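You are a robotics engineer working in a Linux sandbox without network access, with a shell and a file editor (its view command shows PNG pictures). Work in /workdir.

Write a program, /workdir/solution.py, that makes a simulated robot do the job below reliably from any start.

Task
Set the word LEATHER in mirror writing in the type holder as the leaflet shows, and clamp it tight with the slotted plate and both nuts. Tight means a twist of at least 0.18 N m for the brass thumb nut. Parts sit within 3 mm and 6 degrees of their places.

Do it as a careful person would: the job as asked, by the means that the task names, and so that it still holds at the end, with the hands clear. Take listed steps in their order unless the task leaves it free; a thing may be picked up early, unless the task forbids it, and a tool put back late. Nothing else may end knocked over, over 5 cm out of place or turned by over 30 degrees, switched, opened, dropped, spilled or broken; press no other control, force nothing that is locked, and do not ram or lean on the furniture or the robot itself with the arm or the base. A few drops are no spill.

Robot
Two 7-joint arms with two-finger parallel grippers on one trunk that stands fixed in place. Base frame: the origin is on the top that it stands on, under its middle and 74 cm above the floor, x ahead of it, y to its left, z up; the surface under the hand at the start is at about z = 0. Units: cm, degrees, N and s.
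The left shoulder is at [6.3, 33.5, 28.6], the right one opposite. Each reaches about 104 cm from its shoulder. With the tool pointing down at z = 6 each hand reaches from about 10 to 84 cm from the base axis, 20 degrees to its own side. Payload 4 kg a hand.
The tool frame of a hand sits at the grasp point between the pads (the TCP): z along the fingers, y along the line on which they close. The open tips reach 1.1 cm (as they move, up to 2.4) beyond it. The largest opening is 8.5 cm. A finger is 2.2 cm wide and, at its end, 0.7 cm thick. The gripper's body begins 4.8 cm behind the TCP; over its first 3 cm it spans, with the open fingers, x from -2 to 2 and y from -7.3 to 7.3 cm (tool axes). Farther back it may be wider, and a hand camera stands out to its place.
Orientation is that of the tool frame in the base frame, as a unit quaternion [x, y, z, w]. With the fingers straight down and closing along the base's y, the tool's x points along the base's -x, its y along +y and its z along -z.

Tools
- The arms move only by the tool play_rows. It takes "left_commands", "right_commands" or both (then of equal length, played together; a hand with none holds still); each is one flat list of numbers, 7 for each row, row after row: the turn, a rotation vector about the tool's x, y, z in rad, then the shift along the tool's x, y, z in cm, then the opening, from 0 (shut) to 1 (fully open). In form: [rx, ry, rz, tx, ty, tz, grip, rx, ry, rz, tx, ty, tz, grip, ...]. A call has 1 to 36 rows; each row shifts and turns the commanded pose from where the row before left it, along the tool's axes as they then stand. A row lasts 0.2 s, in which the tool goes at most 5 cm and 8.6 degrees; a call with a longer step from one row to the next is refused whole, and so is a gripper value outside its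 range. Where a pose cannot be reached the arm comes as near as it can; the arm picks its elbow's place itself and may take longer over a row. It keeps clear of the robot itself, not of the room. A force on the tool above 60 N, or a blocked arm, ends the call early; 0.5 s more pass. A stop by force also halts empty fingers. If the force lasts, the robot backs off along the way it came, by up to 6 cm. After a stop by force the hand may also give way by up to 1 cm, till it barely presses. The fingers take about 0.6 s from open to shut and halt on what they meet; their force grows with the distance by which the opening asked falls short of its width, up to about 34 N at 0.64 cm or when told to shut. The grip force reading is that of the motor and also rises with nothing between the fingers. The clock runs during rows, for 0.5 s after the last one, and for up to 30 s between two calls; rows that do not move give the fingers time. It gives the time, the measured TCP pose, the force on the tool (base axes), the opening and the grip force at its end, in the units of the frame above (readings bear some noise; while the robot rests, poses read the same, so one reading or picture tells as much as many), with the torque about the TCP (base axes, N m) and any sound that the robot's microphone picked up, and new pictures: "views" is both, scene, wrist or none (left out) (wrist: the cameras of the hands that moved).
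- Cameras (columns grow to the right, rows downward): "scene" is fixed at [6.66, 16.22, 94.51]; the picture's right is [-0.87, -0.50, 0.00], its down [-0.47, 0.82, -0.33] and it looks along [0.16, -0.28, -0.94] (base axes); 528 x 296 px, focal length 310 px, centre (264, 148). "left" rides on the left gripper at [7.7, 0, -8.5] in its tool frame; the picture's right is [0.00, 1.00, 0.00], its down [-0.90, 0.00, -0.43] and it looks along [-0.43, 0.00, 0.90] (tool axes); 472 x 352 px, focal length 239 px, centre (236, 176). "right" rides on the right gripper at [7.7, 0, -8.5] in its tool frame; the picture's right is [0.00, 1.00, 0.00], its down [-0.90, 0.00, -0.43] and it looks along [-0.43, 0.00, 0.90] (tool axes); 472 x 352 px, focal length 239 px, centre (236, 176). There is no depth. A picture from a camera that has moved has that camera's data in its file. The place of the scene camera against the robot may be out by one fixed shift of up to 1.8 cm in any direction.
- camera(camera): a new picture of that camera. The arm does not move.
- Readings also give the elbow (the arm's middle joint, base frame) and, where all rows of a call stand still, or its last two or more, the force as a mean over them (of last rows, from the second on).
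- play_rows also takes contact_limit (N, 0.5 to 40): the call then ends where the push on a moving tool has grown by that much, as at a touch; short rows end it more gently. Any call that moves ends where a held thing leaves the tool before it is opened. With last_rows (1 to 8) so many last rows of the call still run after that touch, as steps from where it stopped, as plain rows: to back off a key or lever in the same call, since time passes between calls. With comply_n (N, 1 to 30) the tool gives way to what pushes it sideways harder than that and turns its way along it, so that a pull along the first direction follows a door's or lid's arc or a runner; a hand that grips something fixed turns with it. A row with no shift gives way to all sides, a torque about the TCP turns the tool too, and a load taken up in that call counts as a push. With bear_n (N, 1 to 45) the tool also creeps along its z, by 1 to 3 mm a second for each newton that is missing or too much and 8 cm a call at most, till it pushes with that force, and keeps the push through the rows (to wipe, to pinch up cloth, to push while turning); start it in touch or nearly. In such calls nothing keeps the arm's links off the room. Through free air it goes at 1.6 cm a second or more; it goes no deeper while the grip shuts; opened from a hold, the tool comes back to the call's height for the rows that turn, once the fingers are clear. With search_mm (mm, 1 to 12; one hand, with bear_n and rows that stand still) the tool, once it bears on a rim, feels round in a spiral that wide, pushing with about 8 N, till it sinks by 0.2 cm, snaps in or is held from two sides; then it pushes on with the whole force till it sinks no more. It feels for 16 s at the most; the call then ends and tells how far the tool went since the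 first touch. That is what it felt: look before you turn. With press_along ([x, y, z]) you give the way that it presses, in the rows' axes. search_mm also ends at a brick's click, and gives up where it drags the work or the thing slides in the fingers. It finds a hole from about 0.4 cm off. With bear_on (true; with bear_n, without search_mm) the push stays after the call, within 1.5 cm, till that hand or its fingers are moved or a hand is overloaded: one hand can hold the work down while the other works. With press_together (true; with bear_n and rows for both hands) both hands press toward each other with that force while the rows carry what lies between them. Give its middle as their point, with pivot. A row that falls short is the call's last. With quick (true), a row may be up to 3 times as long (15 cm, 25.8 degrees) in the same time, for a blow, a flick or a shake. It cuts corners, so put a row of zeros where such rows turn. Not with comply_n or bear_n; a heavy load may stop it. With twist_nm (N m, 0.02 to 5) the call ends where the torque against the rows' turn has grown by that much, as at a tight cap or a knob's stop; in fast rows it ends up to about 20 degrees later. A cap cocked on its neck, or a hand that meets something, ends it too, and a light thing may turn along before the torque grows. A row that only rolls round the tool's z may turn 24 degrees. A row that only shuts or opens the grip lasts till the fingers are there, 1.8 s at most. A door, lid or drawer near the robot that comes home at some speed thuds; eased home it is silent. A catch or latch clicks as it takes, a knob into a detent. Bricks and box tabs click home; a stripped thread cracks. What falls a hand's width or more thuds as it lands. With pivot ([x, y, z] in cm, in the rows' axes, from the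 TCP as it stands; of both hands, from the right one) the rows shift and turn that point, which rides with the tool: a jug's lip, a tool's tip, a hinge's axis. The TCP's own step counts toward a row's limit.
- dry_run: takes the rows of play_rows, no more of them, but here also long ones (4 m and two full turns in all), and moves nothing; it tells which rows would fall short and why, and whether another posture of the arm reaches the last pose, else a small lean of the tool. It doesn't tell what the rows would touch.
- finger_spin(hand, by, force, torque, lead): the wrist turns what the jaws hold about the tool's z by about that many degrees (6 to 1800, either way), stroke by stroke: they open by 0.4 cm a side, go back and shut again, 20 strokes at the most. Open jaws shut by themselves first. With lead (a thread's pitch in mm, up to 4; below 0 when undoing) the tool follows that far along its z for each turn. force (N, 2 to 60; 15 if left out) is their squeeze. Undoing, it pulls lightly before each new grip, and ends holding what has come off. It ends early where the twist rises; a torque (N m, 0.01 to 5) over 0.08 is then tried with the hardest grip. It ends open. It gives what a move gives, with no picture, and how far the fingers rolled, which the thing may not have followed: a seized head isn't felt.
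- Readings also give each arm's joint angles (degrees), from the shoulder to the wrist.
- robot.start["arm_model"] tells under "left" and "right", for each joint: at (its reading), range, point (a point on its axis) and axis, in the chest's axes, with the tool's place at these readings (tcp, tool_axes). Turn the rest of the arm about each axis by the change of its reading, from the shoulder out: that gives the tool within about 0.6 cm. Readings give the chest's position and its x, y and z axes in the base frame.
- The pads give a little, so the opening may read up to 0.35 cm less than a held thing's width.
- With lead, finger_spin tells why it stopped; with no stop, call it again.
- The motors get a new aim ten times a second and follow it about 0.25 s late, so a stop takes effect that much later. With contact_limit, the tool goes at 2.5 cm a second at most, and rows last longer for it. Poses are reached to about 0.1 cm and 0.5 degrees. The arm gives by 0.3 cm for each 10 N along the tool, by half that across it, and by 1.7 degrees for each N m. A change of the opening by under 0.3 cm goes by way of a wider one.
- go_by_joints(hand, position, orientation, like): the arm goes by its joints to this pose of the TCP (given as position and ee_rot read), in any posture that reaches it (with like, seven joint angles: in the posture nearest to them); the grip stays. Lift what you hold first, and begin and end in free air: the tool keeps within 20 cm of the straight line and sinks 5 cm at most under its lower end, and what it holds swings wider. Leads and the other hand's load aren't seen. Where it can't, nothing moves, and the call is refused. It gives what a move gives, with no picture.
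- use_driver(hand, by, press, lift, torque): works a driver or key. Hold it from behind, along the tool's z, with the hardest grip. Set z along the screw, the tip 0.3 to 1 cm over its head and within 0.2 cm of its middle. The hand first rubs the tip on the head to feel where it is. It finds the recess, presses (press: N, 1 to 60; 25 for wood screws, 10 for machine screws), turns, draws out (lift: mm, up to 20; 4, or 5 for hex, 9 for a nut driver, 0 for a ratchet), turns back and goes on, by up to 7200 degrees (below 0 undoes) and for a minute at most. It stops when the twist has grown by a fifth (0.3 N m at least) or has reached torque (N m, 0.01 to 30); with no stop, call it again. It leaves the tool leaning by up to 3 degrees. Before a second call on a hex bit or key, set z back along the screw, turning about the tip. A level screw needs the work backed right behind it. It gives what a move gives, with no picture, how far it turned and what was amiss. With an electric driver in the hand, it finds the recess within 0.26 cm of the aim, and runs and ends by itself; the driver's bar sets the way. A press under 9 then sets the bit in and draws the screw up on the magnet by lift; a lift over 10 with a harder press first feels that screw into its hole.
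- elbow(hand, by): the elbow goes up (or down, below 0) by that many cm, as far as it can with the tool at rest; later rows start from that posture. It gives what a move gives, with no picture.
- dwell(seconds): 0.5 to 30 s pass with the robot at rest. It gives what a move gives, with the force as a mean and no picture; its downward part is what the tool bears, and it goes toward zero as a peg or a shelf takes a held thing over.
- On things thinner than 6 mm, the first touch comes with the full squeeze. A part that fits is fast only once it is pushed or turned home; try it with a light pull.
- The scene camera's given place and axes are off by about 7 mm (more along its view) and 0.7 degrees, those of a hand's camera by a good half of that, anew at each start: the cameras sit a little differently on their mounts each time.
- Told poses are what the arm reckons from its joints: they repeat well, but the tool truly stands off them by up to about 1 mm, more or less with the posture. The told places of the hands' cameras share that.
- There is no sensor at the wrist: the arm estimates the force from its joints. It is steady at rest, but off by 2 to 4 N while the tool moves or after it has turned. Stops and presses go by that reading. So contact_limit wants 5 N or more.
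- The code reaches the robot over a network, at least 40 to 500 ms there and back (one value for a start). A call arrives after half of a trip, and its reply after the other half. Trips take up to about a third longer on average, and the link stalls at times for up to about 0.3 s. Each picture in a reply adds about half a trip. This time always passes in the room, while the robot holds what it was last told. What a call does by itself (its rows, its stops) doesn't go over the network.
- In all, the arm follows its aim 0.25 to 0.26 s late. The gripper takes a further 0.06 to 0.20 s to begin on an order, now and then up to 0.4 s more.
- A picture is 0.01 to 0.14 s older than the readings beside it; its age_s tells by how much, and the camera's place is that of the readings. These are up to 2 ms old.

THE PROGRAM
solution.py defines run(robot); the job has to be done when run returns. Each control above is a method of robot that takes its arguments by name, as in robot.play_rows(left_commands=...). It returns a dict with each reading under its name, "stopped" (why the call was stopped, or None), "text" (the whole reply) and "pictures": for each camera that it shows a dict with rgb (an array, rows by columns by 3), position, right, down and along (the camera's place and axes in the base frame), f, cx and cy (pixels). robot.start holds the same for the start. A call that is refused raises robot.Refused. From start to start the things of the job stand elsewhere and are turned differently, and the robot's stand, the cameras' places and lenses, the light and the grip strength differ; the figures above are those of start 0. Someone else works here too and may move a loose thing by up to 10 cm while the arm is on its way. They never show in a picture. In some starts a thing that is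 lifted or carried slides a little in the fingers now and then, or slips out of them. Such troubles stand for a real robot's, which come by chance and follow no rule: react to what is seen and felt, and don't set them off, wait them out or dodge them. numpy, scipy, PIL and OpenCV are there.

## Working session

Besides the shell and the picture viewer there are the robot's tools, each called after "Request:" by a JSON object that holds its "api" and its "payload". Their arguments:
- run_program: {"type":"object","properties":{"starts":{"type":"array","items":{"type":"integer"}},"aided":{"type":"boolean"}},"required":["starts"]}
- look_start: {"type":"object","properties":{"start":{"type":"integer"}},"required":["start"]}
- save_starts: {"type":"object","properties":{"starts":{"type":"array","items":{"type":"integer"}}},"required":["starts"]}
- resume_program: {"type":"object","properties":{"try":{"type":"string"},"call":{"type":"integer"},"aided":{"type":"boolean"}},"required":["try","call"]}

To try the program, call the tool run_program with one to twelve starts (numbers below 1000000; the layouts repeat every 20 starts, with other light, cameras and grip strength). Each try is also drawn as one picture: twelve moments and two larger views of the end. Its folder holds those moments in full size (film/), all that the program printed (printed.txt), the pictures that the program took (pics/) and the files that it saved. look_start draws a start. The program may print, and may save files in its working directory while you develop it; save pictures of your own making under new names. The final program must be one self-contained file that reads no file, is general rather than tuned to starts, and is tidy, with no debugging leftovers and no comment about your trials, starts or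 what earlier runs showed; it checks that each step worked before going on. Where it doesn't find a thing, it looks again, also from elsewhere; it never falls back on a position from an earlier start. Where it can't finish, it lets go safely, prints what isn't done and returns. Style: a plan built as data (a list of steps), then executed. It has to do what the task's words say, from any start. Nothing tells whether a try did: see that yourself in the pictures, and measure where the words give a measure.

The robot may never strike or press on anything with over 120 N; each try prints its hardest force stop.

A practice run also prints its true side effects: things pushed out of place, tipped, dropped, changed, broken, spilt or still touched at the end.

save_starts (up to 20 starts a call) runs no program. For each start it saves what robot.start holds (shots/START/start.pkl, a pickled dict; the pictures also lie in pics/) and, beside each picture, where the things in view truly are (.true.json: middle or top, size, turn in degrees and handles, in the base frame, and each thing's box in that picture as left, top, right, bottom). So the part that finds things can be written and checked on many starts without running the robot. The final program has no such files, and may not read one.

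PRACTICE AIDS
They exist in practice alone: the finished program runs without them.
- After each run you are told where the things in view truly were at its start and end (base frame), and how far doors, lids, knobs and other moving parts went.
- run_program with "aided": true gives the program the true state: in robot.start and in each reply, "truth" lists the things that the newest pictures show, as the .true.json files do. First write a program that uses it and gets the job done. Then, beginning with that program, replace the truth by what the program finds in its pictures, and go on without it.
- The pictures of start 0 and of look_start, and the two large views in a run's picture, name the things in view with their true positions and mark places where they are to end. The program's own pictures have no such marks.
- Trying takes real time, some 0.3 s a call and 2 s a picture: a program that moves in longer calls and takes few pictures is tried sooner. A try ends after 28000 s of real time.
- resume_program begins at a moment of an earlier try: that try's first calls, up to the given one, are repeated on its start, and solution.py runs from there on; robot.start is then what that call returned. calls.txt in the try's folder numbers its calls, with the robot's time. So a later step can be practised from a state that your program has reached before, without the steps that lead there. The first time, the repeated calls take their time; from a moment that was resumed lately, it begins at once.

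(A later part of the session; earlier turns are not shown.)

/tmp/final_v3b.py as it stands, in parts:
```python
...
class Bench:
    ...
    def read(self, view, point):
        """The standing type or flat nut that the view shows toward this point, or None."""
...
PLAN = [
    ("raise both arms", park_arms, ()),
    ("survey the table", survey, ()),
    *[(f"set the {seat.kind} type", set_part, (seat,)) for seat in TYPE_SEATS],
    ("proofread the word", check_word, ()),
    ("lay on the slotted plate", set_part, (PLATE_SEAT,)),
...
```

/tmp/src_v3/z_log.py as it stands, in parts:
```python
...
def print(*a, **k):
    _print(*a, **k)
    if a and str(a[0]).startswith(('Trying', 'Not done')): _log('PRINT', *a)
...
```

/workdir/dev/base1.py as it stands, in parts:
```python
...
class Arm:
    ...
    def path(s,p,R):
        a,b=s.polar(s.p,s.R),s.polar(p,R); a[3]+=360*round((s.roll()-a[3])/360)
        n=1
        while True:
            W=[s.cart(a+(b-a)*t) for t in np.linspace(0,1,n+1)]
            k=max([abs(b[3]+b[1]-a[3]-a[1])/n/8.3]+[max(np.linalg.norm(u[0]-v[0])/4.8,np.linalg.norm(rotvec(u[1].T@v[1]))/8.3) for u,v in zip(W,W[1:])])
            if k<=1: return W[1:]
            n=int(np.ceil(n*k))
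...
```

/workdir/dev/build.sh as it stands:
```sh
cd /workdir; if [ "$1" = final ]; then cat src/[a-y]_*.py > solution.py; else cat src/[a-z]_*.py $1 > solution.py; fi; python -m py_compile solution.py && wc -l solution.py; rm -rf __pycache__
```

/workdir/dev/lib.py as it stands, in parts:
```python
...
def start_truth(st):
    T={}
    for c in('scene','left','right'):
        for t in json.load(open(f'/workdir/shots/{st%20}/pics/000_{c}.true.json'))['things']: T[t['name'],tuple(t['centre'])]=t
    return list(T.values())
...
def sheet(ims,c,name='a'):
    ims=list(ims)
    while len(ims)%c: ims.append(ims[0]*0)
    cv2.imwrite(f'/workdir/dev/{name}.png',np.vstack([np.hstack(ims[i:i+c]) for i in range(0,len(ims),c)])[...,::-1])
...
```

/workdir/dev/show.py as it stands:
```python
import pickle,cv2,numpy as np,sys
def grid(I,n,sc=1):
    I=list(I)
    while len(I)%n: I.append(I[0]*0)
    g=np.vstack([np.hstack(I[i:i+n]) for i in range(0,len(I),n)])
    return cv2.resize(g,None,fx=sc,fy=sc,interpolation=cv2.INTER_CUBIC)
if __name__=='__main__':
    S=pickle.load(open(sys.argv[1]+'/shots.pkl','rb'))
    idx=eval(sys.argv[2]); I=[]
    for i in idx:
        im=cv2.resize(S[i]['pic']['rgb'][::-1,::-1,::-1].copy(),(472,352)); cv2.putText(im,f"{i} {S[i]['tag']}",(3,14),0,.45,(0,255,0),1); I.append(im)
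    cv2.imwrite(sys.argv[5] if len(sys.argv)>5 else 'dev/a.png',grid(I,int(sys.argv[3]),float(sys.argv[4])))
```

View /workdir/dev/a.png

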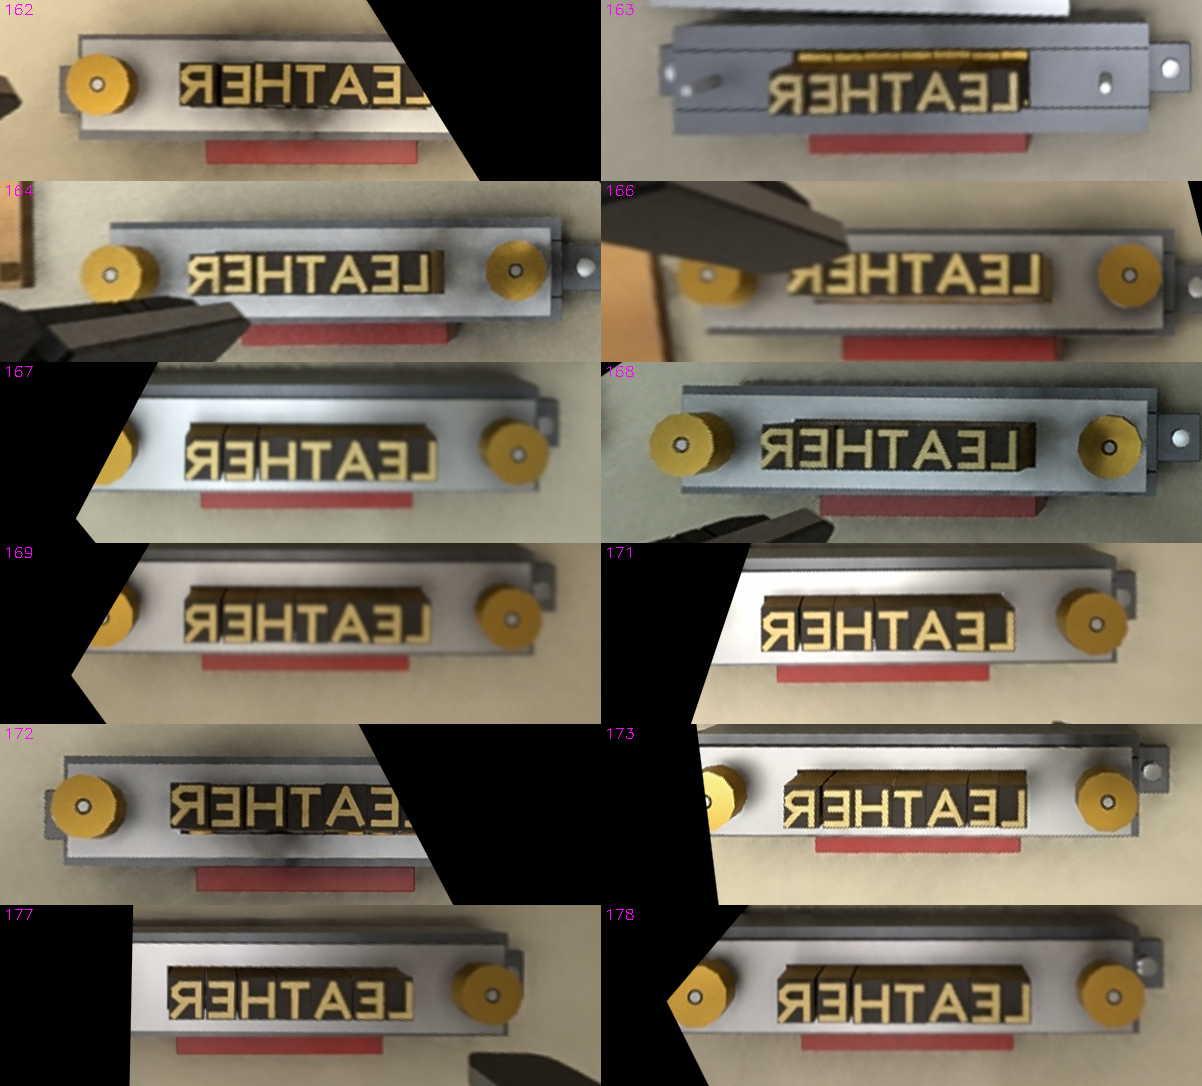

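View /workdir/runs/022_start187/film.png

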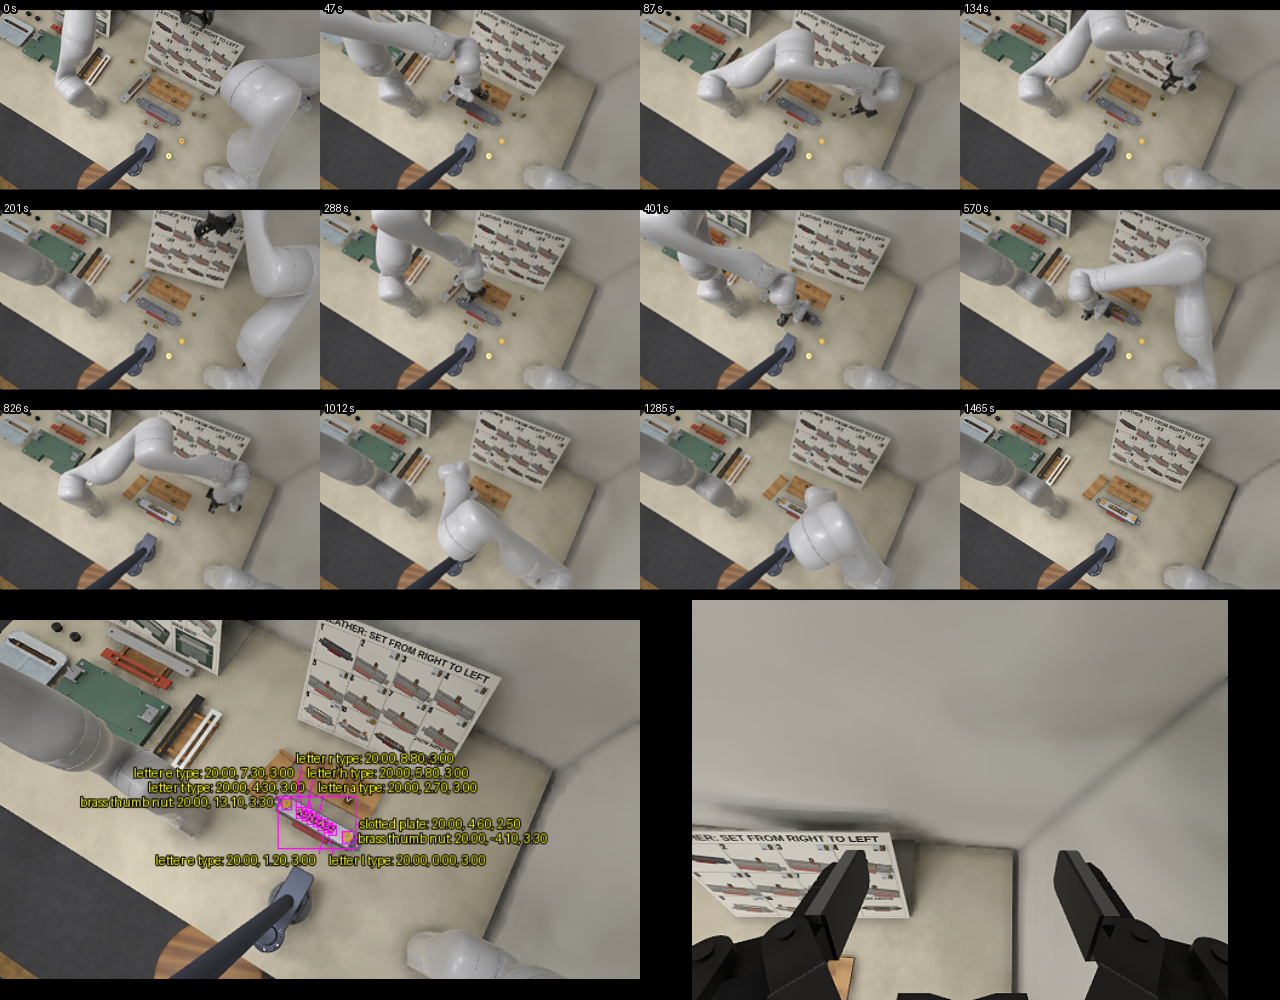

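```bash
cd /workdir/dev; cat ends.py; grep -n "def start_truth" -A12 lib.py; cat ../runs/022_start187/printed.txt; sed -n 1,140p ../runs/022_start187/calls.txt | tr '\n' ';' | sed 's/ s play_rows/p/g; s/ s go_by_joints/J/g'; ls ../runs/022_start187/pics | head -70 | tr '\n' ' '; ls ../runs/022_start187/film
```

```text
from lib import *
import os
ims=[]
for d in sorted(glob.glob(f'/workdir/runs/{sys.argv[1]}_*')):
    f=sorted(glob.glob(d+'/pics/*.png'),key=lambda f:int(os.path.basename(f).split('_')[0]))[-1]
    j=json.load(open(f[:-3]+'json')); im=cv2.imread(f)[...,::-1].astype(np.float32)
    st=int(d.split('start')[-1]); b=[t for t in start_truth(st) if t['name']=='type board'][0]['centre']
    H=np.array([round((b[0]-11.5)/5)*5,round((b[1]+.5)/5)*5-.5,4.4])
    g=grid(12,3.6,.04); P=H+np.dstack([-g[...,1],-g[...,0],g[...,2]])-j['position']
    px=np.dstack([P@j['right'],P@j['down']])/(P@j['along'])[...,None]*j['f']+(j['cx'],j['cy'])
    o=sample(im,px).astype(np.uint8).copy(); cv2.putText(o,str(st),(3,14),0,.5,(255,0,255),1); ims.append(o)
sheet(ims,2)
9:def start_truth(st):
10-    T={}
11-    for c in('scene','left','right'):
12-        for t in json.load(open(f'/workdir/shots/{st%20}/pics/000_{c}.true.json'))['things']: T[t['name'],tuple(t['centre'])]=t
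13-    return list(T.values())
14-def centre(part): return put(part.pose,[0,0,{'nut':.55,'plate':.25}.get(part.kind,1.4)])
15-def compare(part,truth):
16-    c=centre(part); t=min(truth,key=lambda t:norm(c-t['centre'])); per=180 if part.kind in('H','plate') else 360
17-    return kind_of(t),c-t['centre'],0 if part.kind=='nut' else (heading(part.pose)-t['yaw']+per/2)%per-per/2
18-class Run:
19-    def __init__(s,d):
20-        s.dir=glob.glob(f'/workdir/runs/{d}')[0] if d[0]!='/' else d; s.name=s.dir.split('start')[-1]
21-        s.start,s.calls,cams=pickle.load(open(s.dir+'/calls.pkl','rb')); s.cam={}; s.holder={}
Trying to set the E type: the left arm did not arrive: it fell short
Trying to set the E type: the left arm did not arrive: it fell short
Trying to set the E type: the right arm has no clear way
Trying to start the left nut: the nut slipped out of the fingers
LEATHER is set and clamped.
1 7.8J;2 15.8J;3 23.3J;4 24.2p;5 29.4J;6 30.3p;7 38.7J;8 39.7p;9 42.5J;10 43.4p;11 46.7J;12 47.6p;13 53.2J;14 54.2p;15 56.7J;16 57.6p;17 63.5J;18 64.5p;19 69.8J;20 70.8p;21 74.6J;22 75.6p;23 77.9J;24 78.9p;25 80.6J;26 81.5p;27 83.7J;28 84.8p;29 86.9p;30 96.9J;31 98.3p;32 99.2p;33 102.0p;34 103.3p;35 104.2p;36 106.1p;37 107.5p;38 111.0J;39 112.3p;40 114.6J;41 115.5p;42 117.8p;43 118.8p;44 121.2p;45 122.8p;46 124.4p;47 125.9J;48 127.2p;49 128.1p;50 130.0J;51 130.9p;52 134.4J;53 135.4p;54 137.3J;55 138.2p;56 141.6J;57 143.7J;58 145.7J;59 146.7p;60 149.0J;61 150.2p;62 152.6J;63 156.8J;64 163.5J;65 164.4p;66 169.9J;67 170.8p;68 173.1J;69 174.0p;70 179.9J;71 180.8p;72 186.2J;73 187.1p;74 189.3p;75 191.7J;76 201.1J;77 210.1J;78 218.8J;79 220.9J;80 225.5J;81 226.5p;82 228.0J;83 228.9p;84 231.2p;85 232.6J;86 235.7J;87 238.2J;88 239.2p;89 240.7J;90 242.2J;91 243.8p;92 244.7p;93 246.9J;94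 247.8p;95 249.5J;96 250.5p;97 253.8J;98 254.8p;99 256.6J;100 257.5p;101 260.9J;102 261.9p;103 263.9J;104 264.9p;105 266.8p;106 269.5J;107 270.8p;108 271.8p;109 274.5p;110 275.8p;111 276.8p;112 278.6p;113 280.1p;114 282.2J;115 285.1J;116 287.7J;117 289.1p;118 290.7J;119 291.6p;120 294.0p;121 294.9p;122 297.5p;123 299.1p;124 300.7p;125 301.7p;126 303.1J;127 304.7p;128 305.6p;129 307.4J;130 308.3p;131 311.4J;132 312.3p;133 314.1J;134 315.0p;135 318.2p;136 321.2J;137 322.6p;138 323.5p;139 326.3p;140 327.4p;000_left.json 000_left.png 000_right.json 000_right.png 000_scene.json 000_scene.png 007_left.json 007_left.png 010_left.json 010_left.png 013_left.json 013_left.png 015_left.json 015_left.png 018_left.json 018_left.png 021_left.json 021_left.png 023_left.json 023_left.png 026_left.json 026_left.png 029_left.json 029_left.png 031_left.json 031_left.png 034_left.json 034_left.png 036_left.json 036_left.png 039_left.json 039_left.png 045_left.json 045_left.png 049_left.json 049_left.png 056_left.json 056_left.png 066_left.json 066_left.png 068_left.json 068_left.png 071_left.json 071_left.png 073_left.json 073_left.png 078_left.json 078_left.png 080_left.json 080_left.png 086_right.json 086_right.png 088_right.json 088_right.png 091_right.json 091_right.png 093_right.json 093_right.png 096_right.json 096_right.png 106_right.json 106_right.png 108_right.json 108_right.png 114_left.json 114_left.png 119_left.json 119_left.png 121_left.json 121_left.png 00_0s.png
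01_47s.png
02_87s.png
03_134s.png
04_201s.png
05_288s.png
06_401s.png
07_570s.png
08_826s.png
09_1012s.png
10_1285s.png
11_1465s.png
```

```bash
cd /workdir/dev; python - <<'EOF'
s=open('ends.py').read()
s=s.replace("""b=[t for t in start_truth(st) if t['name']=='type board'][0]['centre']""","""b=([t['centre'] for t in start_truth(st) if t['name']=='type board']+[np.add(t['centre'],(-2.7,-2.2,0)) for t in start_truth(st) if t['name']=='letter m type']+[(41.5,4.5)])[0]""")
open('ends.py','w').write(s)
EOF
rm a.png; python ends.py 022; cat > /tmp/hook.py <<'EOF'

PLAN[:] = PLAN[:4]
EOF
sh build.sh /tmp/hook.py
```

```text
2049 solution.py
```

View /workdir/dev/a.png

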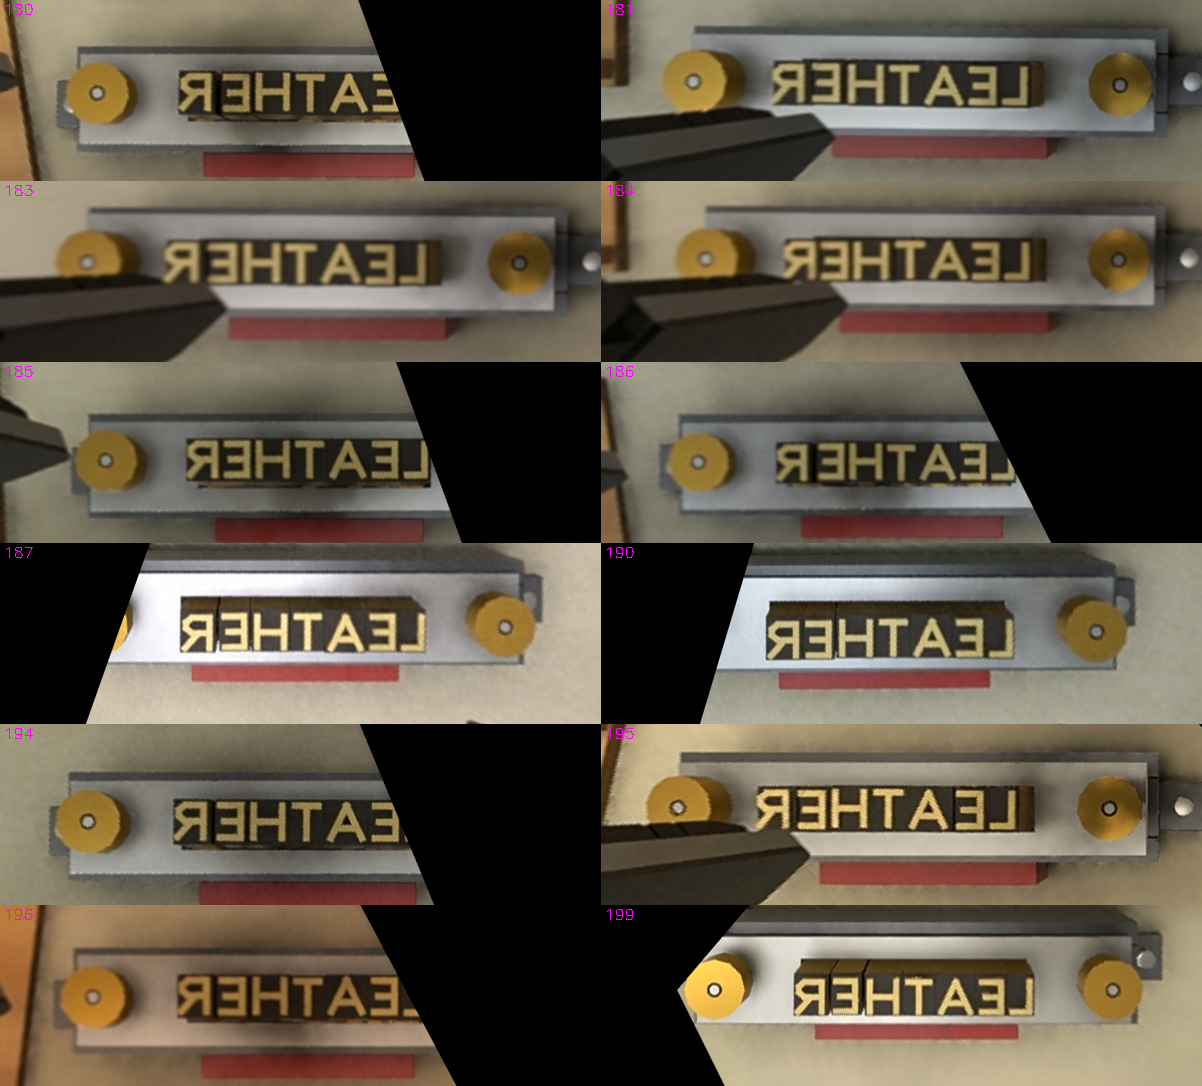

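```bash
cd /workdir/dev; python - <<'EOF'
from lib import *
import os
fs=sorted(glob.glob('/workdir/runs/022_start185/pics/*.png'),key=lambda f:int(os.path.basename(f).split('_')[0]))[-8:]
sheet([cv2.imread(f)[...,::-1].copy() for f in fs],4)
EOF
```

```text
(no output)
```

View /workdir/dev/a.png

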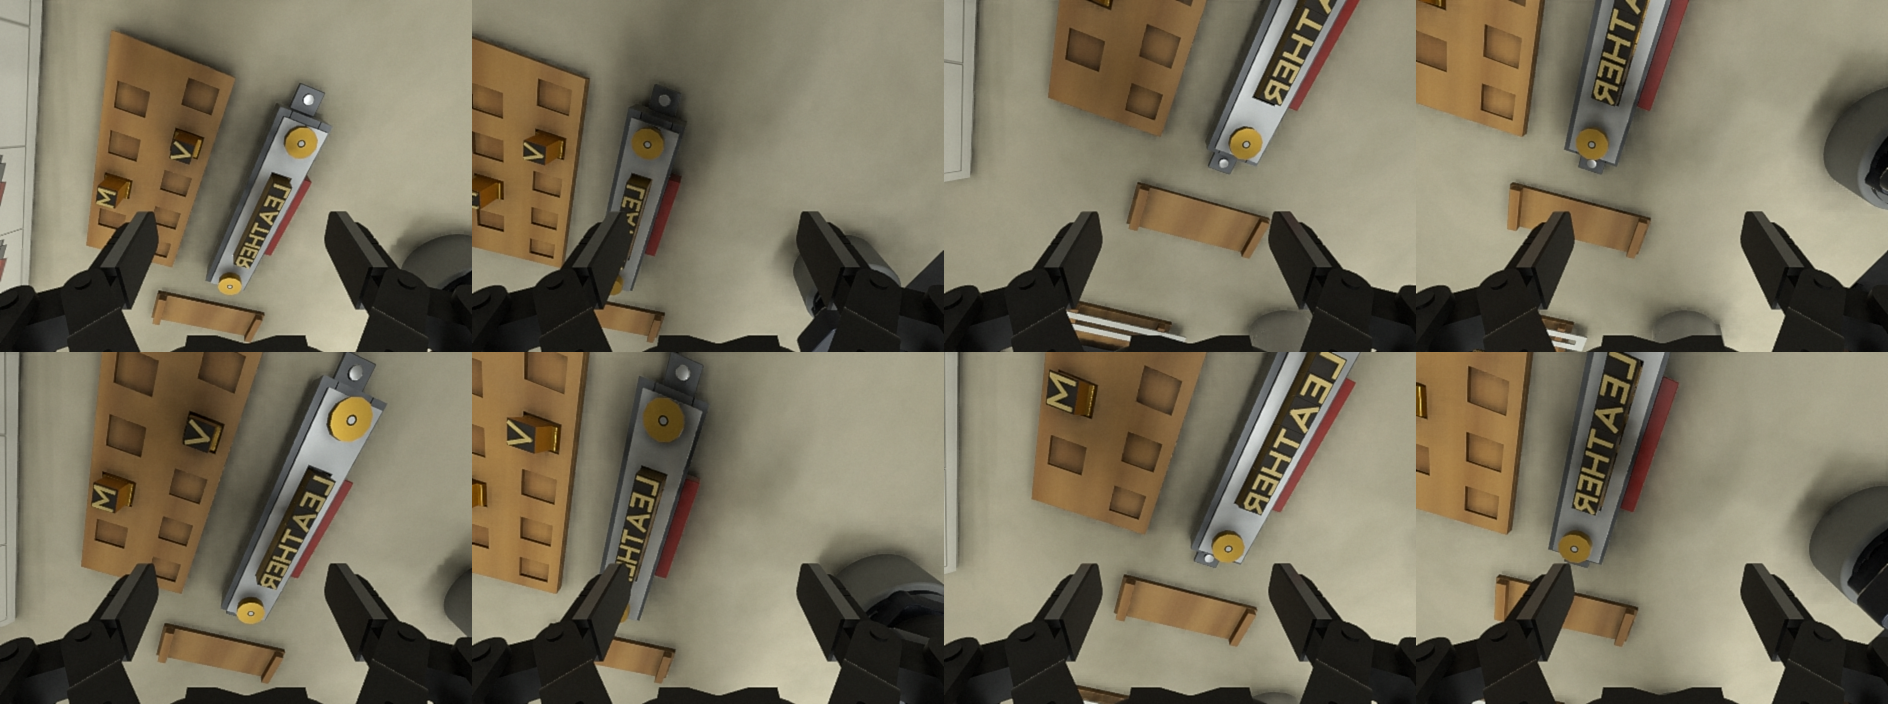

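Request:
{"api": "run_program", "payload": {"starts": [187], "aided": true}}

```text
start 187: the program ran to its end; ended at 227 s after 103 calls; force stops 0; side effects: none; picture: runs/023_start187/film.png
truly, at the start (base frame, cm): letter l type middle [29.0, -16.5, 1.4], turned -132.0 degrees; letter e type middle [37.3, 30.7, 1.4], turned -138.0 degrees; letter a type middle [12.8, 1.7, 1.4], turned -11.0 degrees; letter t type middle [27.7, -11.8, 1.4], turned -40.0 degrees; letter h type middle [37.4, -11.8, 1.4], turned -54.0 degrees; letter e type middle [38.5, 17.8, 1.4], turned 9.0 degrees; letter r type middle [11.9, 7.4, 1.4], turned 90.0 degrees; slotted plate middle [25.6, 21.3, 1.7], turned -10.0 degrees; brass thumb nut middle [12.8, -12.8, 0.6], turned -8.0 degrees; brass thumb nut middle [3.6, -10.6, 0.6], turned -4.0 degrees; leaflet middle [50.9, 4.5, 13.3], turned -90.0 degrees; letter m type middle [34.2, 6.7, 2.0], turned -90.0 degrees; type board middle [31.5, 4.5, 0.5], turned -90.0 degrees; letter v type middle [28.8, 0.1, 2.0], turned -90.0 degrees; plate rest middle [25.6, 21.3, 0.7], turned -100.0 degrees
truly, at the end (base frame, cm): letter l type middle [20.0, 0.0, 3.0], turned -90.0 degrees; letter e type middle [37.3, 30.7, 1.4], turned -138.0 degrees; letter a type middle [12.8, 1.7, 1.4], turned -11.0 degrees; letter t type middle [27.7, -11.8, 1.4], turned -40.0 degrees; letter h type middle [37.4, -11.8, 1.4], turned -54.0 degrees; letter e type middle [20.0, 1.2, 3.0], turned -90.0 degrees; letter r type middle [11.9, 7.4, 1.4], turned 90.0 degrees; slotted plate middle [25.6, 21.3, 1.7], turned -10.0 degrees; brass thumb nut middle [12.8, -12.8, 0.6], turned -8.0 degrees; brass thumb nut middle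 [3.6, -10.6, 0.6], turned -4.0 degrees
Trying to set the L type: the L slipped out of the fingers
LEATHER is set and clamped.
```

```bash
cd /workdir; cat > solution.py <<'EOF'
def run(robot):
    print(robot.start["text"])
    robot.camera(camera="scene")
EOF
python - <<'EOF'
import json,glob
for f in sorted(glob.glob('/workdir/runs/022_start187/pics/*.json'))[3:40]:
    j=json.load(open(f)); print(f.split('/')[-1], [round(x,1) for x in j['position']], [round(x,2) for x in j['along']], j.get('time'))
EOF
```

```text
007_left.json [35.1, 17.6, 46.5] [-0.0, -0.43, -0.9] None
010_left.json [43.7, -0.1, 46.6] [-0.43, 0.0, -0.9] None
013_left.json [18.5, -11.8, 44.4] [0.64, 0.12, -0.76] None
015_left.json [24.4, 12.0, 44.3] [0.65, -0.0, -0.76] None
018_left.json [14.4, 8.2, 26.5] [0.43, 0.01, -0.9] None
021_left.json [10.6, -3.1, 32.5] [0.14, 0.41, -0.9] None
023_left.json [20.3, -1.4, 19.5] [-0.01, 0.43, -0.9] None
026_left.json [25.9, 0.4, 26.5] [-0.43, -0.01, -0.9] None
029_left.json [20.0, 9.9, 19.6] [0.01, -0.43, -0.9] None
031_left.json [13.3, -3.9, 19.5] [-0.27, -0.33, -0.9] None
034_left.json [21.1, -10.1, 19.5] [-0.27, -0.33, -0.9] None
036_left.json [29.1, -8.5, 19.5] [-0.27, -0.33, -0.9] None
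039_left.json [37.0, -14.8, 19.6] [-0.27, -0.33, -0.9] None
045_left.json [24.4, -21.7, 14.6] [0.29, 0.32, -0.9] None
049_left.json [24.4, -21.8, 12.1] [0.28, 0.32, -0.9] None
056_left.json [20.0, -6.8, 17.6] [-0.0, 0.43, -0.9] None
066_left.json [25.1, -6.2, 21.3] [-0.0, 0.43, -0.9] None
068_left.json [15.0, -6.2, 21.3] [-0.0, 0.43, -0.9] None
071_left.json [40.0, -19.2, 19.4] [0.15, 0.4, -0.9] None
073_left.json [30.6, -15.8, 19.5] [0.15, 0.4, -0.9] None
078_left.json [49.4, -21.3, 25.5] [0.17, 0.39, -0.9] None
080_left.json [40.7, -17.1, 25.5] [0.17, 0.4, -0.9] None
086_right.json [14.3, 0.7, 26.4] [0.43, 0.0, -0.9] None
088_right.json [10.3, 11.9, 32.4] [0.15, -0.4, -0.9] None
091_right.json [19.9, 10.4, 19.4] [0.0, -0.43, -0.9] None
093_right.json [25.6, 8.7, 26.4] [-0.43, 0.0, -0.9] None
096_right.json [20.0, -1.0, 19.4] [0.0, 0.43, -0.9] None
106_right.json [39.4, 26.0, 19.4] [-0.31, -0.3, -0.9] None
108_right.json [46.4, 18.8, 19.3] [-0.31, -0.3, -0.9] None
114_left.json [52.2, 22.1, 25.4] [-0.43, 0.02, -0.9] None
119_left.json [51.6, 12.1, 25.4] [-0.43, 0.03, -0.9] None
121_left.json [39.6, 4.4, 20.1] [-0.43, 0.03, -0.9] None
123_left.json [38.9, -5.6, 20.2] [-0.43, 0.03, -0.9] None
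125_left.json [44.9, 21.3, 19.4] [-0.43, 0.03, -0.9] None
127_left.json [44.2, 11.3, 19.4] [-0.43, 0.03, -0.9] None
130_left.json [43.8, 35.3, 19.5] [-0.43, 0.03, -0.9] None
132_left.json [43.1, 25.3, 19.5] [-0.43, 0.03, -0.9] None
```

Request:
{"api": "resume_program", "payload": {"try": "022_start187", "call": 56, "aided": true}}

```text
start 187: the program ran to its end; ended at 142 s after 1 calls; force stops 0; side effects: ty leaflet is still touched; picture: runs/024_start187/film.png
truly, at the start (base frame, cm): letter l type middle [29.0, -16.5, 1.4], turned -132.0 degrees; letter e type middle [37.3, 30.7, 1.4], turned -138.0 degrees; letter a type middle [12.8, 1.7, 1.4], turned -11.0 degrees; letter t type middle [27.7, -11.8, 1.4], turned -40.0 degrees; letter h type middle [37.4, -11.8, 1.4], turned -54.0 degrees; letter e type middle [38.5, 17.8, 1.4], turned 9.0 degrees; letter r type middle [11.9, 7.4, 1.4], turned 90.0 degrees; slotted plate middle [25.6, 21.3, 1.7], turned -10.0 degrees; brass thumb nut middle [12.8, -12.8, 0.6], turned -8.0 degrees; brass thumb nut middle [3.6, -10.6, 0.6], turned -4.0 degrees; leaflet middle [50.9, 4.5, 13.3], turned -90.0 degrees; letter m type middle [34.2, 6.7, 2.0], turned -90.0 degrees; type board middle [31.5, 4.5, 0.5], turned -90.0 degrees; letter v type middle [28.8, 0.1, 2.0], turned -90.0 degrees; plate rest middle [25.6, 21.3, 0.7], turned -100.0 degrees
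truly, at the end (base frame, cm): letter l type middle [20.0, 0.2, 3.0], turned -90.0 degrees; letter e type middle [37.3, 30.7, 1.4], turned -138.0 degrees; letter a type middle [12.8, 1.7, 1.4], turned -11.0 degrees; letter t type middle [27.7, -11.8, 1.4], turned -40.0 degrees; letter h type middle [37.4, -11.8, 1.4], turned -54.0 degrees; letter e type middle [38.5, 17.8, 1.4], turned 9.0 degrees; letter r type middle [11.9, 7.4, 1.4], turned 90.0 degrees; slotted plate middle [25.6, 21.3, 1.7], turned -10.0 degrees; brass thumb nut middle [12.8, -12.8, 0.6], turned -8.0 degrees; brass thumb nut middle [3.6, -10.6, 0.6], turned -4.0 degrees; leaflet middle [51.4, 1.3, 15.2], turned -72.0 degrees; letter v type middle [28.8, 0.1, 2.0], turned -90.0 degrees; letter m type middle [34.2, 6.7, 2.0], turned -90.0 degrees; type board middle [31.5, 4.5, 0.5], turned -90.0 degrees
time: 141.6
left_position: [49.18, -16.46, 12.51]
left_ee_rot: [-0.559, 0.828, -0.033, -0.011]
left_force: [-48.0, 1.6, 20.9]
left_torque: [-0.84, -2.21, -0.32]
left_grip_width: 8.31
left_grasp_force: 0.0
left_joint angles: [47.1, 53.9, -2.0, 54.8, -0.3, 67.8, 63.9]
left_elbow: [29.49, 8.49, 53.4]
right_position: [51.97, -29.99, 59.99]
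right_ee_rot: [0.924, 0.031, 0.382, -0.013]
right_force: [-1.4, 2.6, 2.2]
right_torque: [-0.19, 0.29, -0.3]
right_grip_width: 8.52
right_grasp_force: 0.1
right_joint angles: [3.1, -6.8, -0.1, 75.3, -0.6, 66.6, 0.8]
right_elbow: [1.09, -33.8, 70.4]
chest position: [-0.02, 0.0, 28.58]
chest axes: [[1.0, 0.0, 0.0006], [0.0, 1.0, -0.0002], [-0.0006, 0.0002, 1.0]]
```

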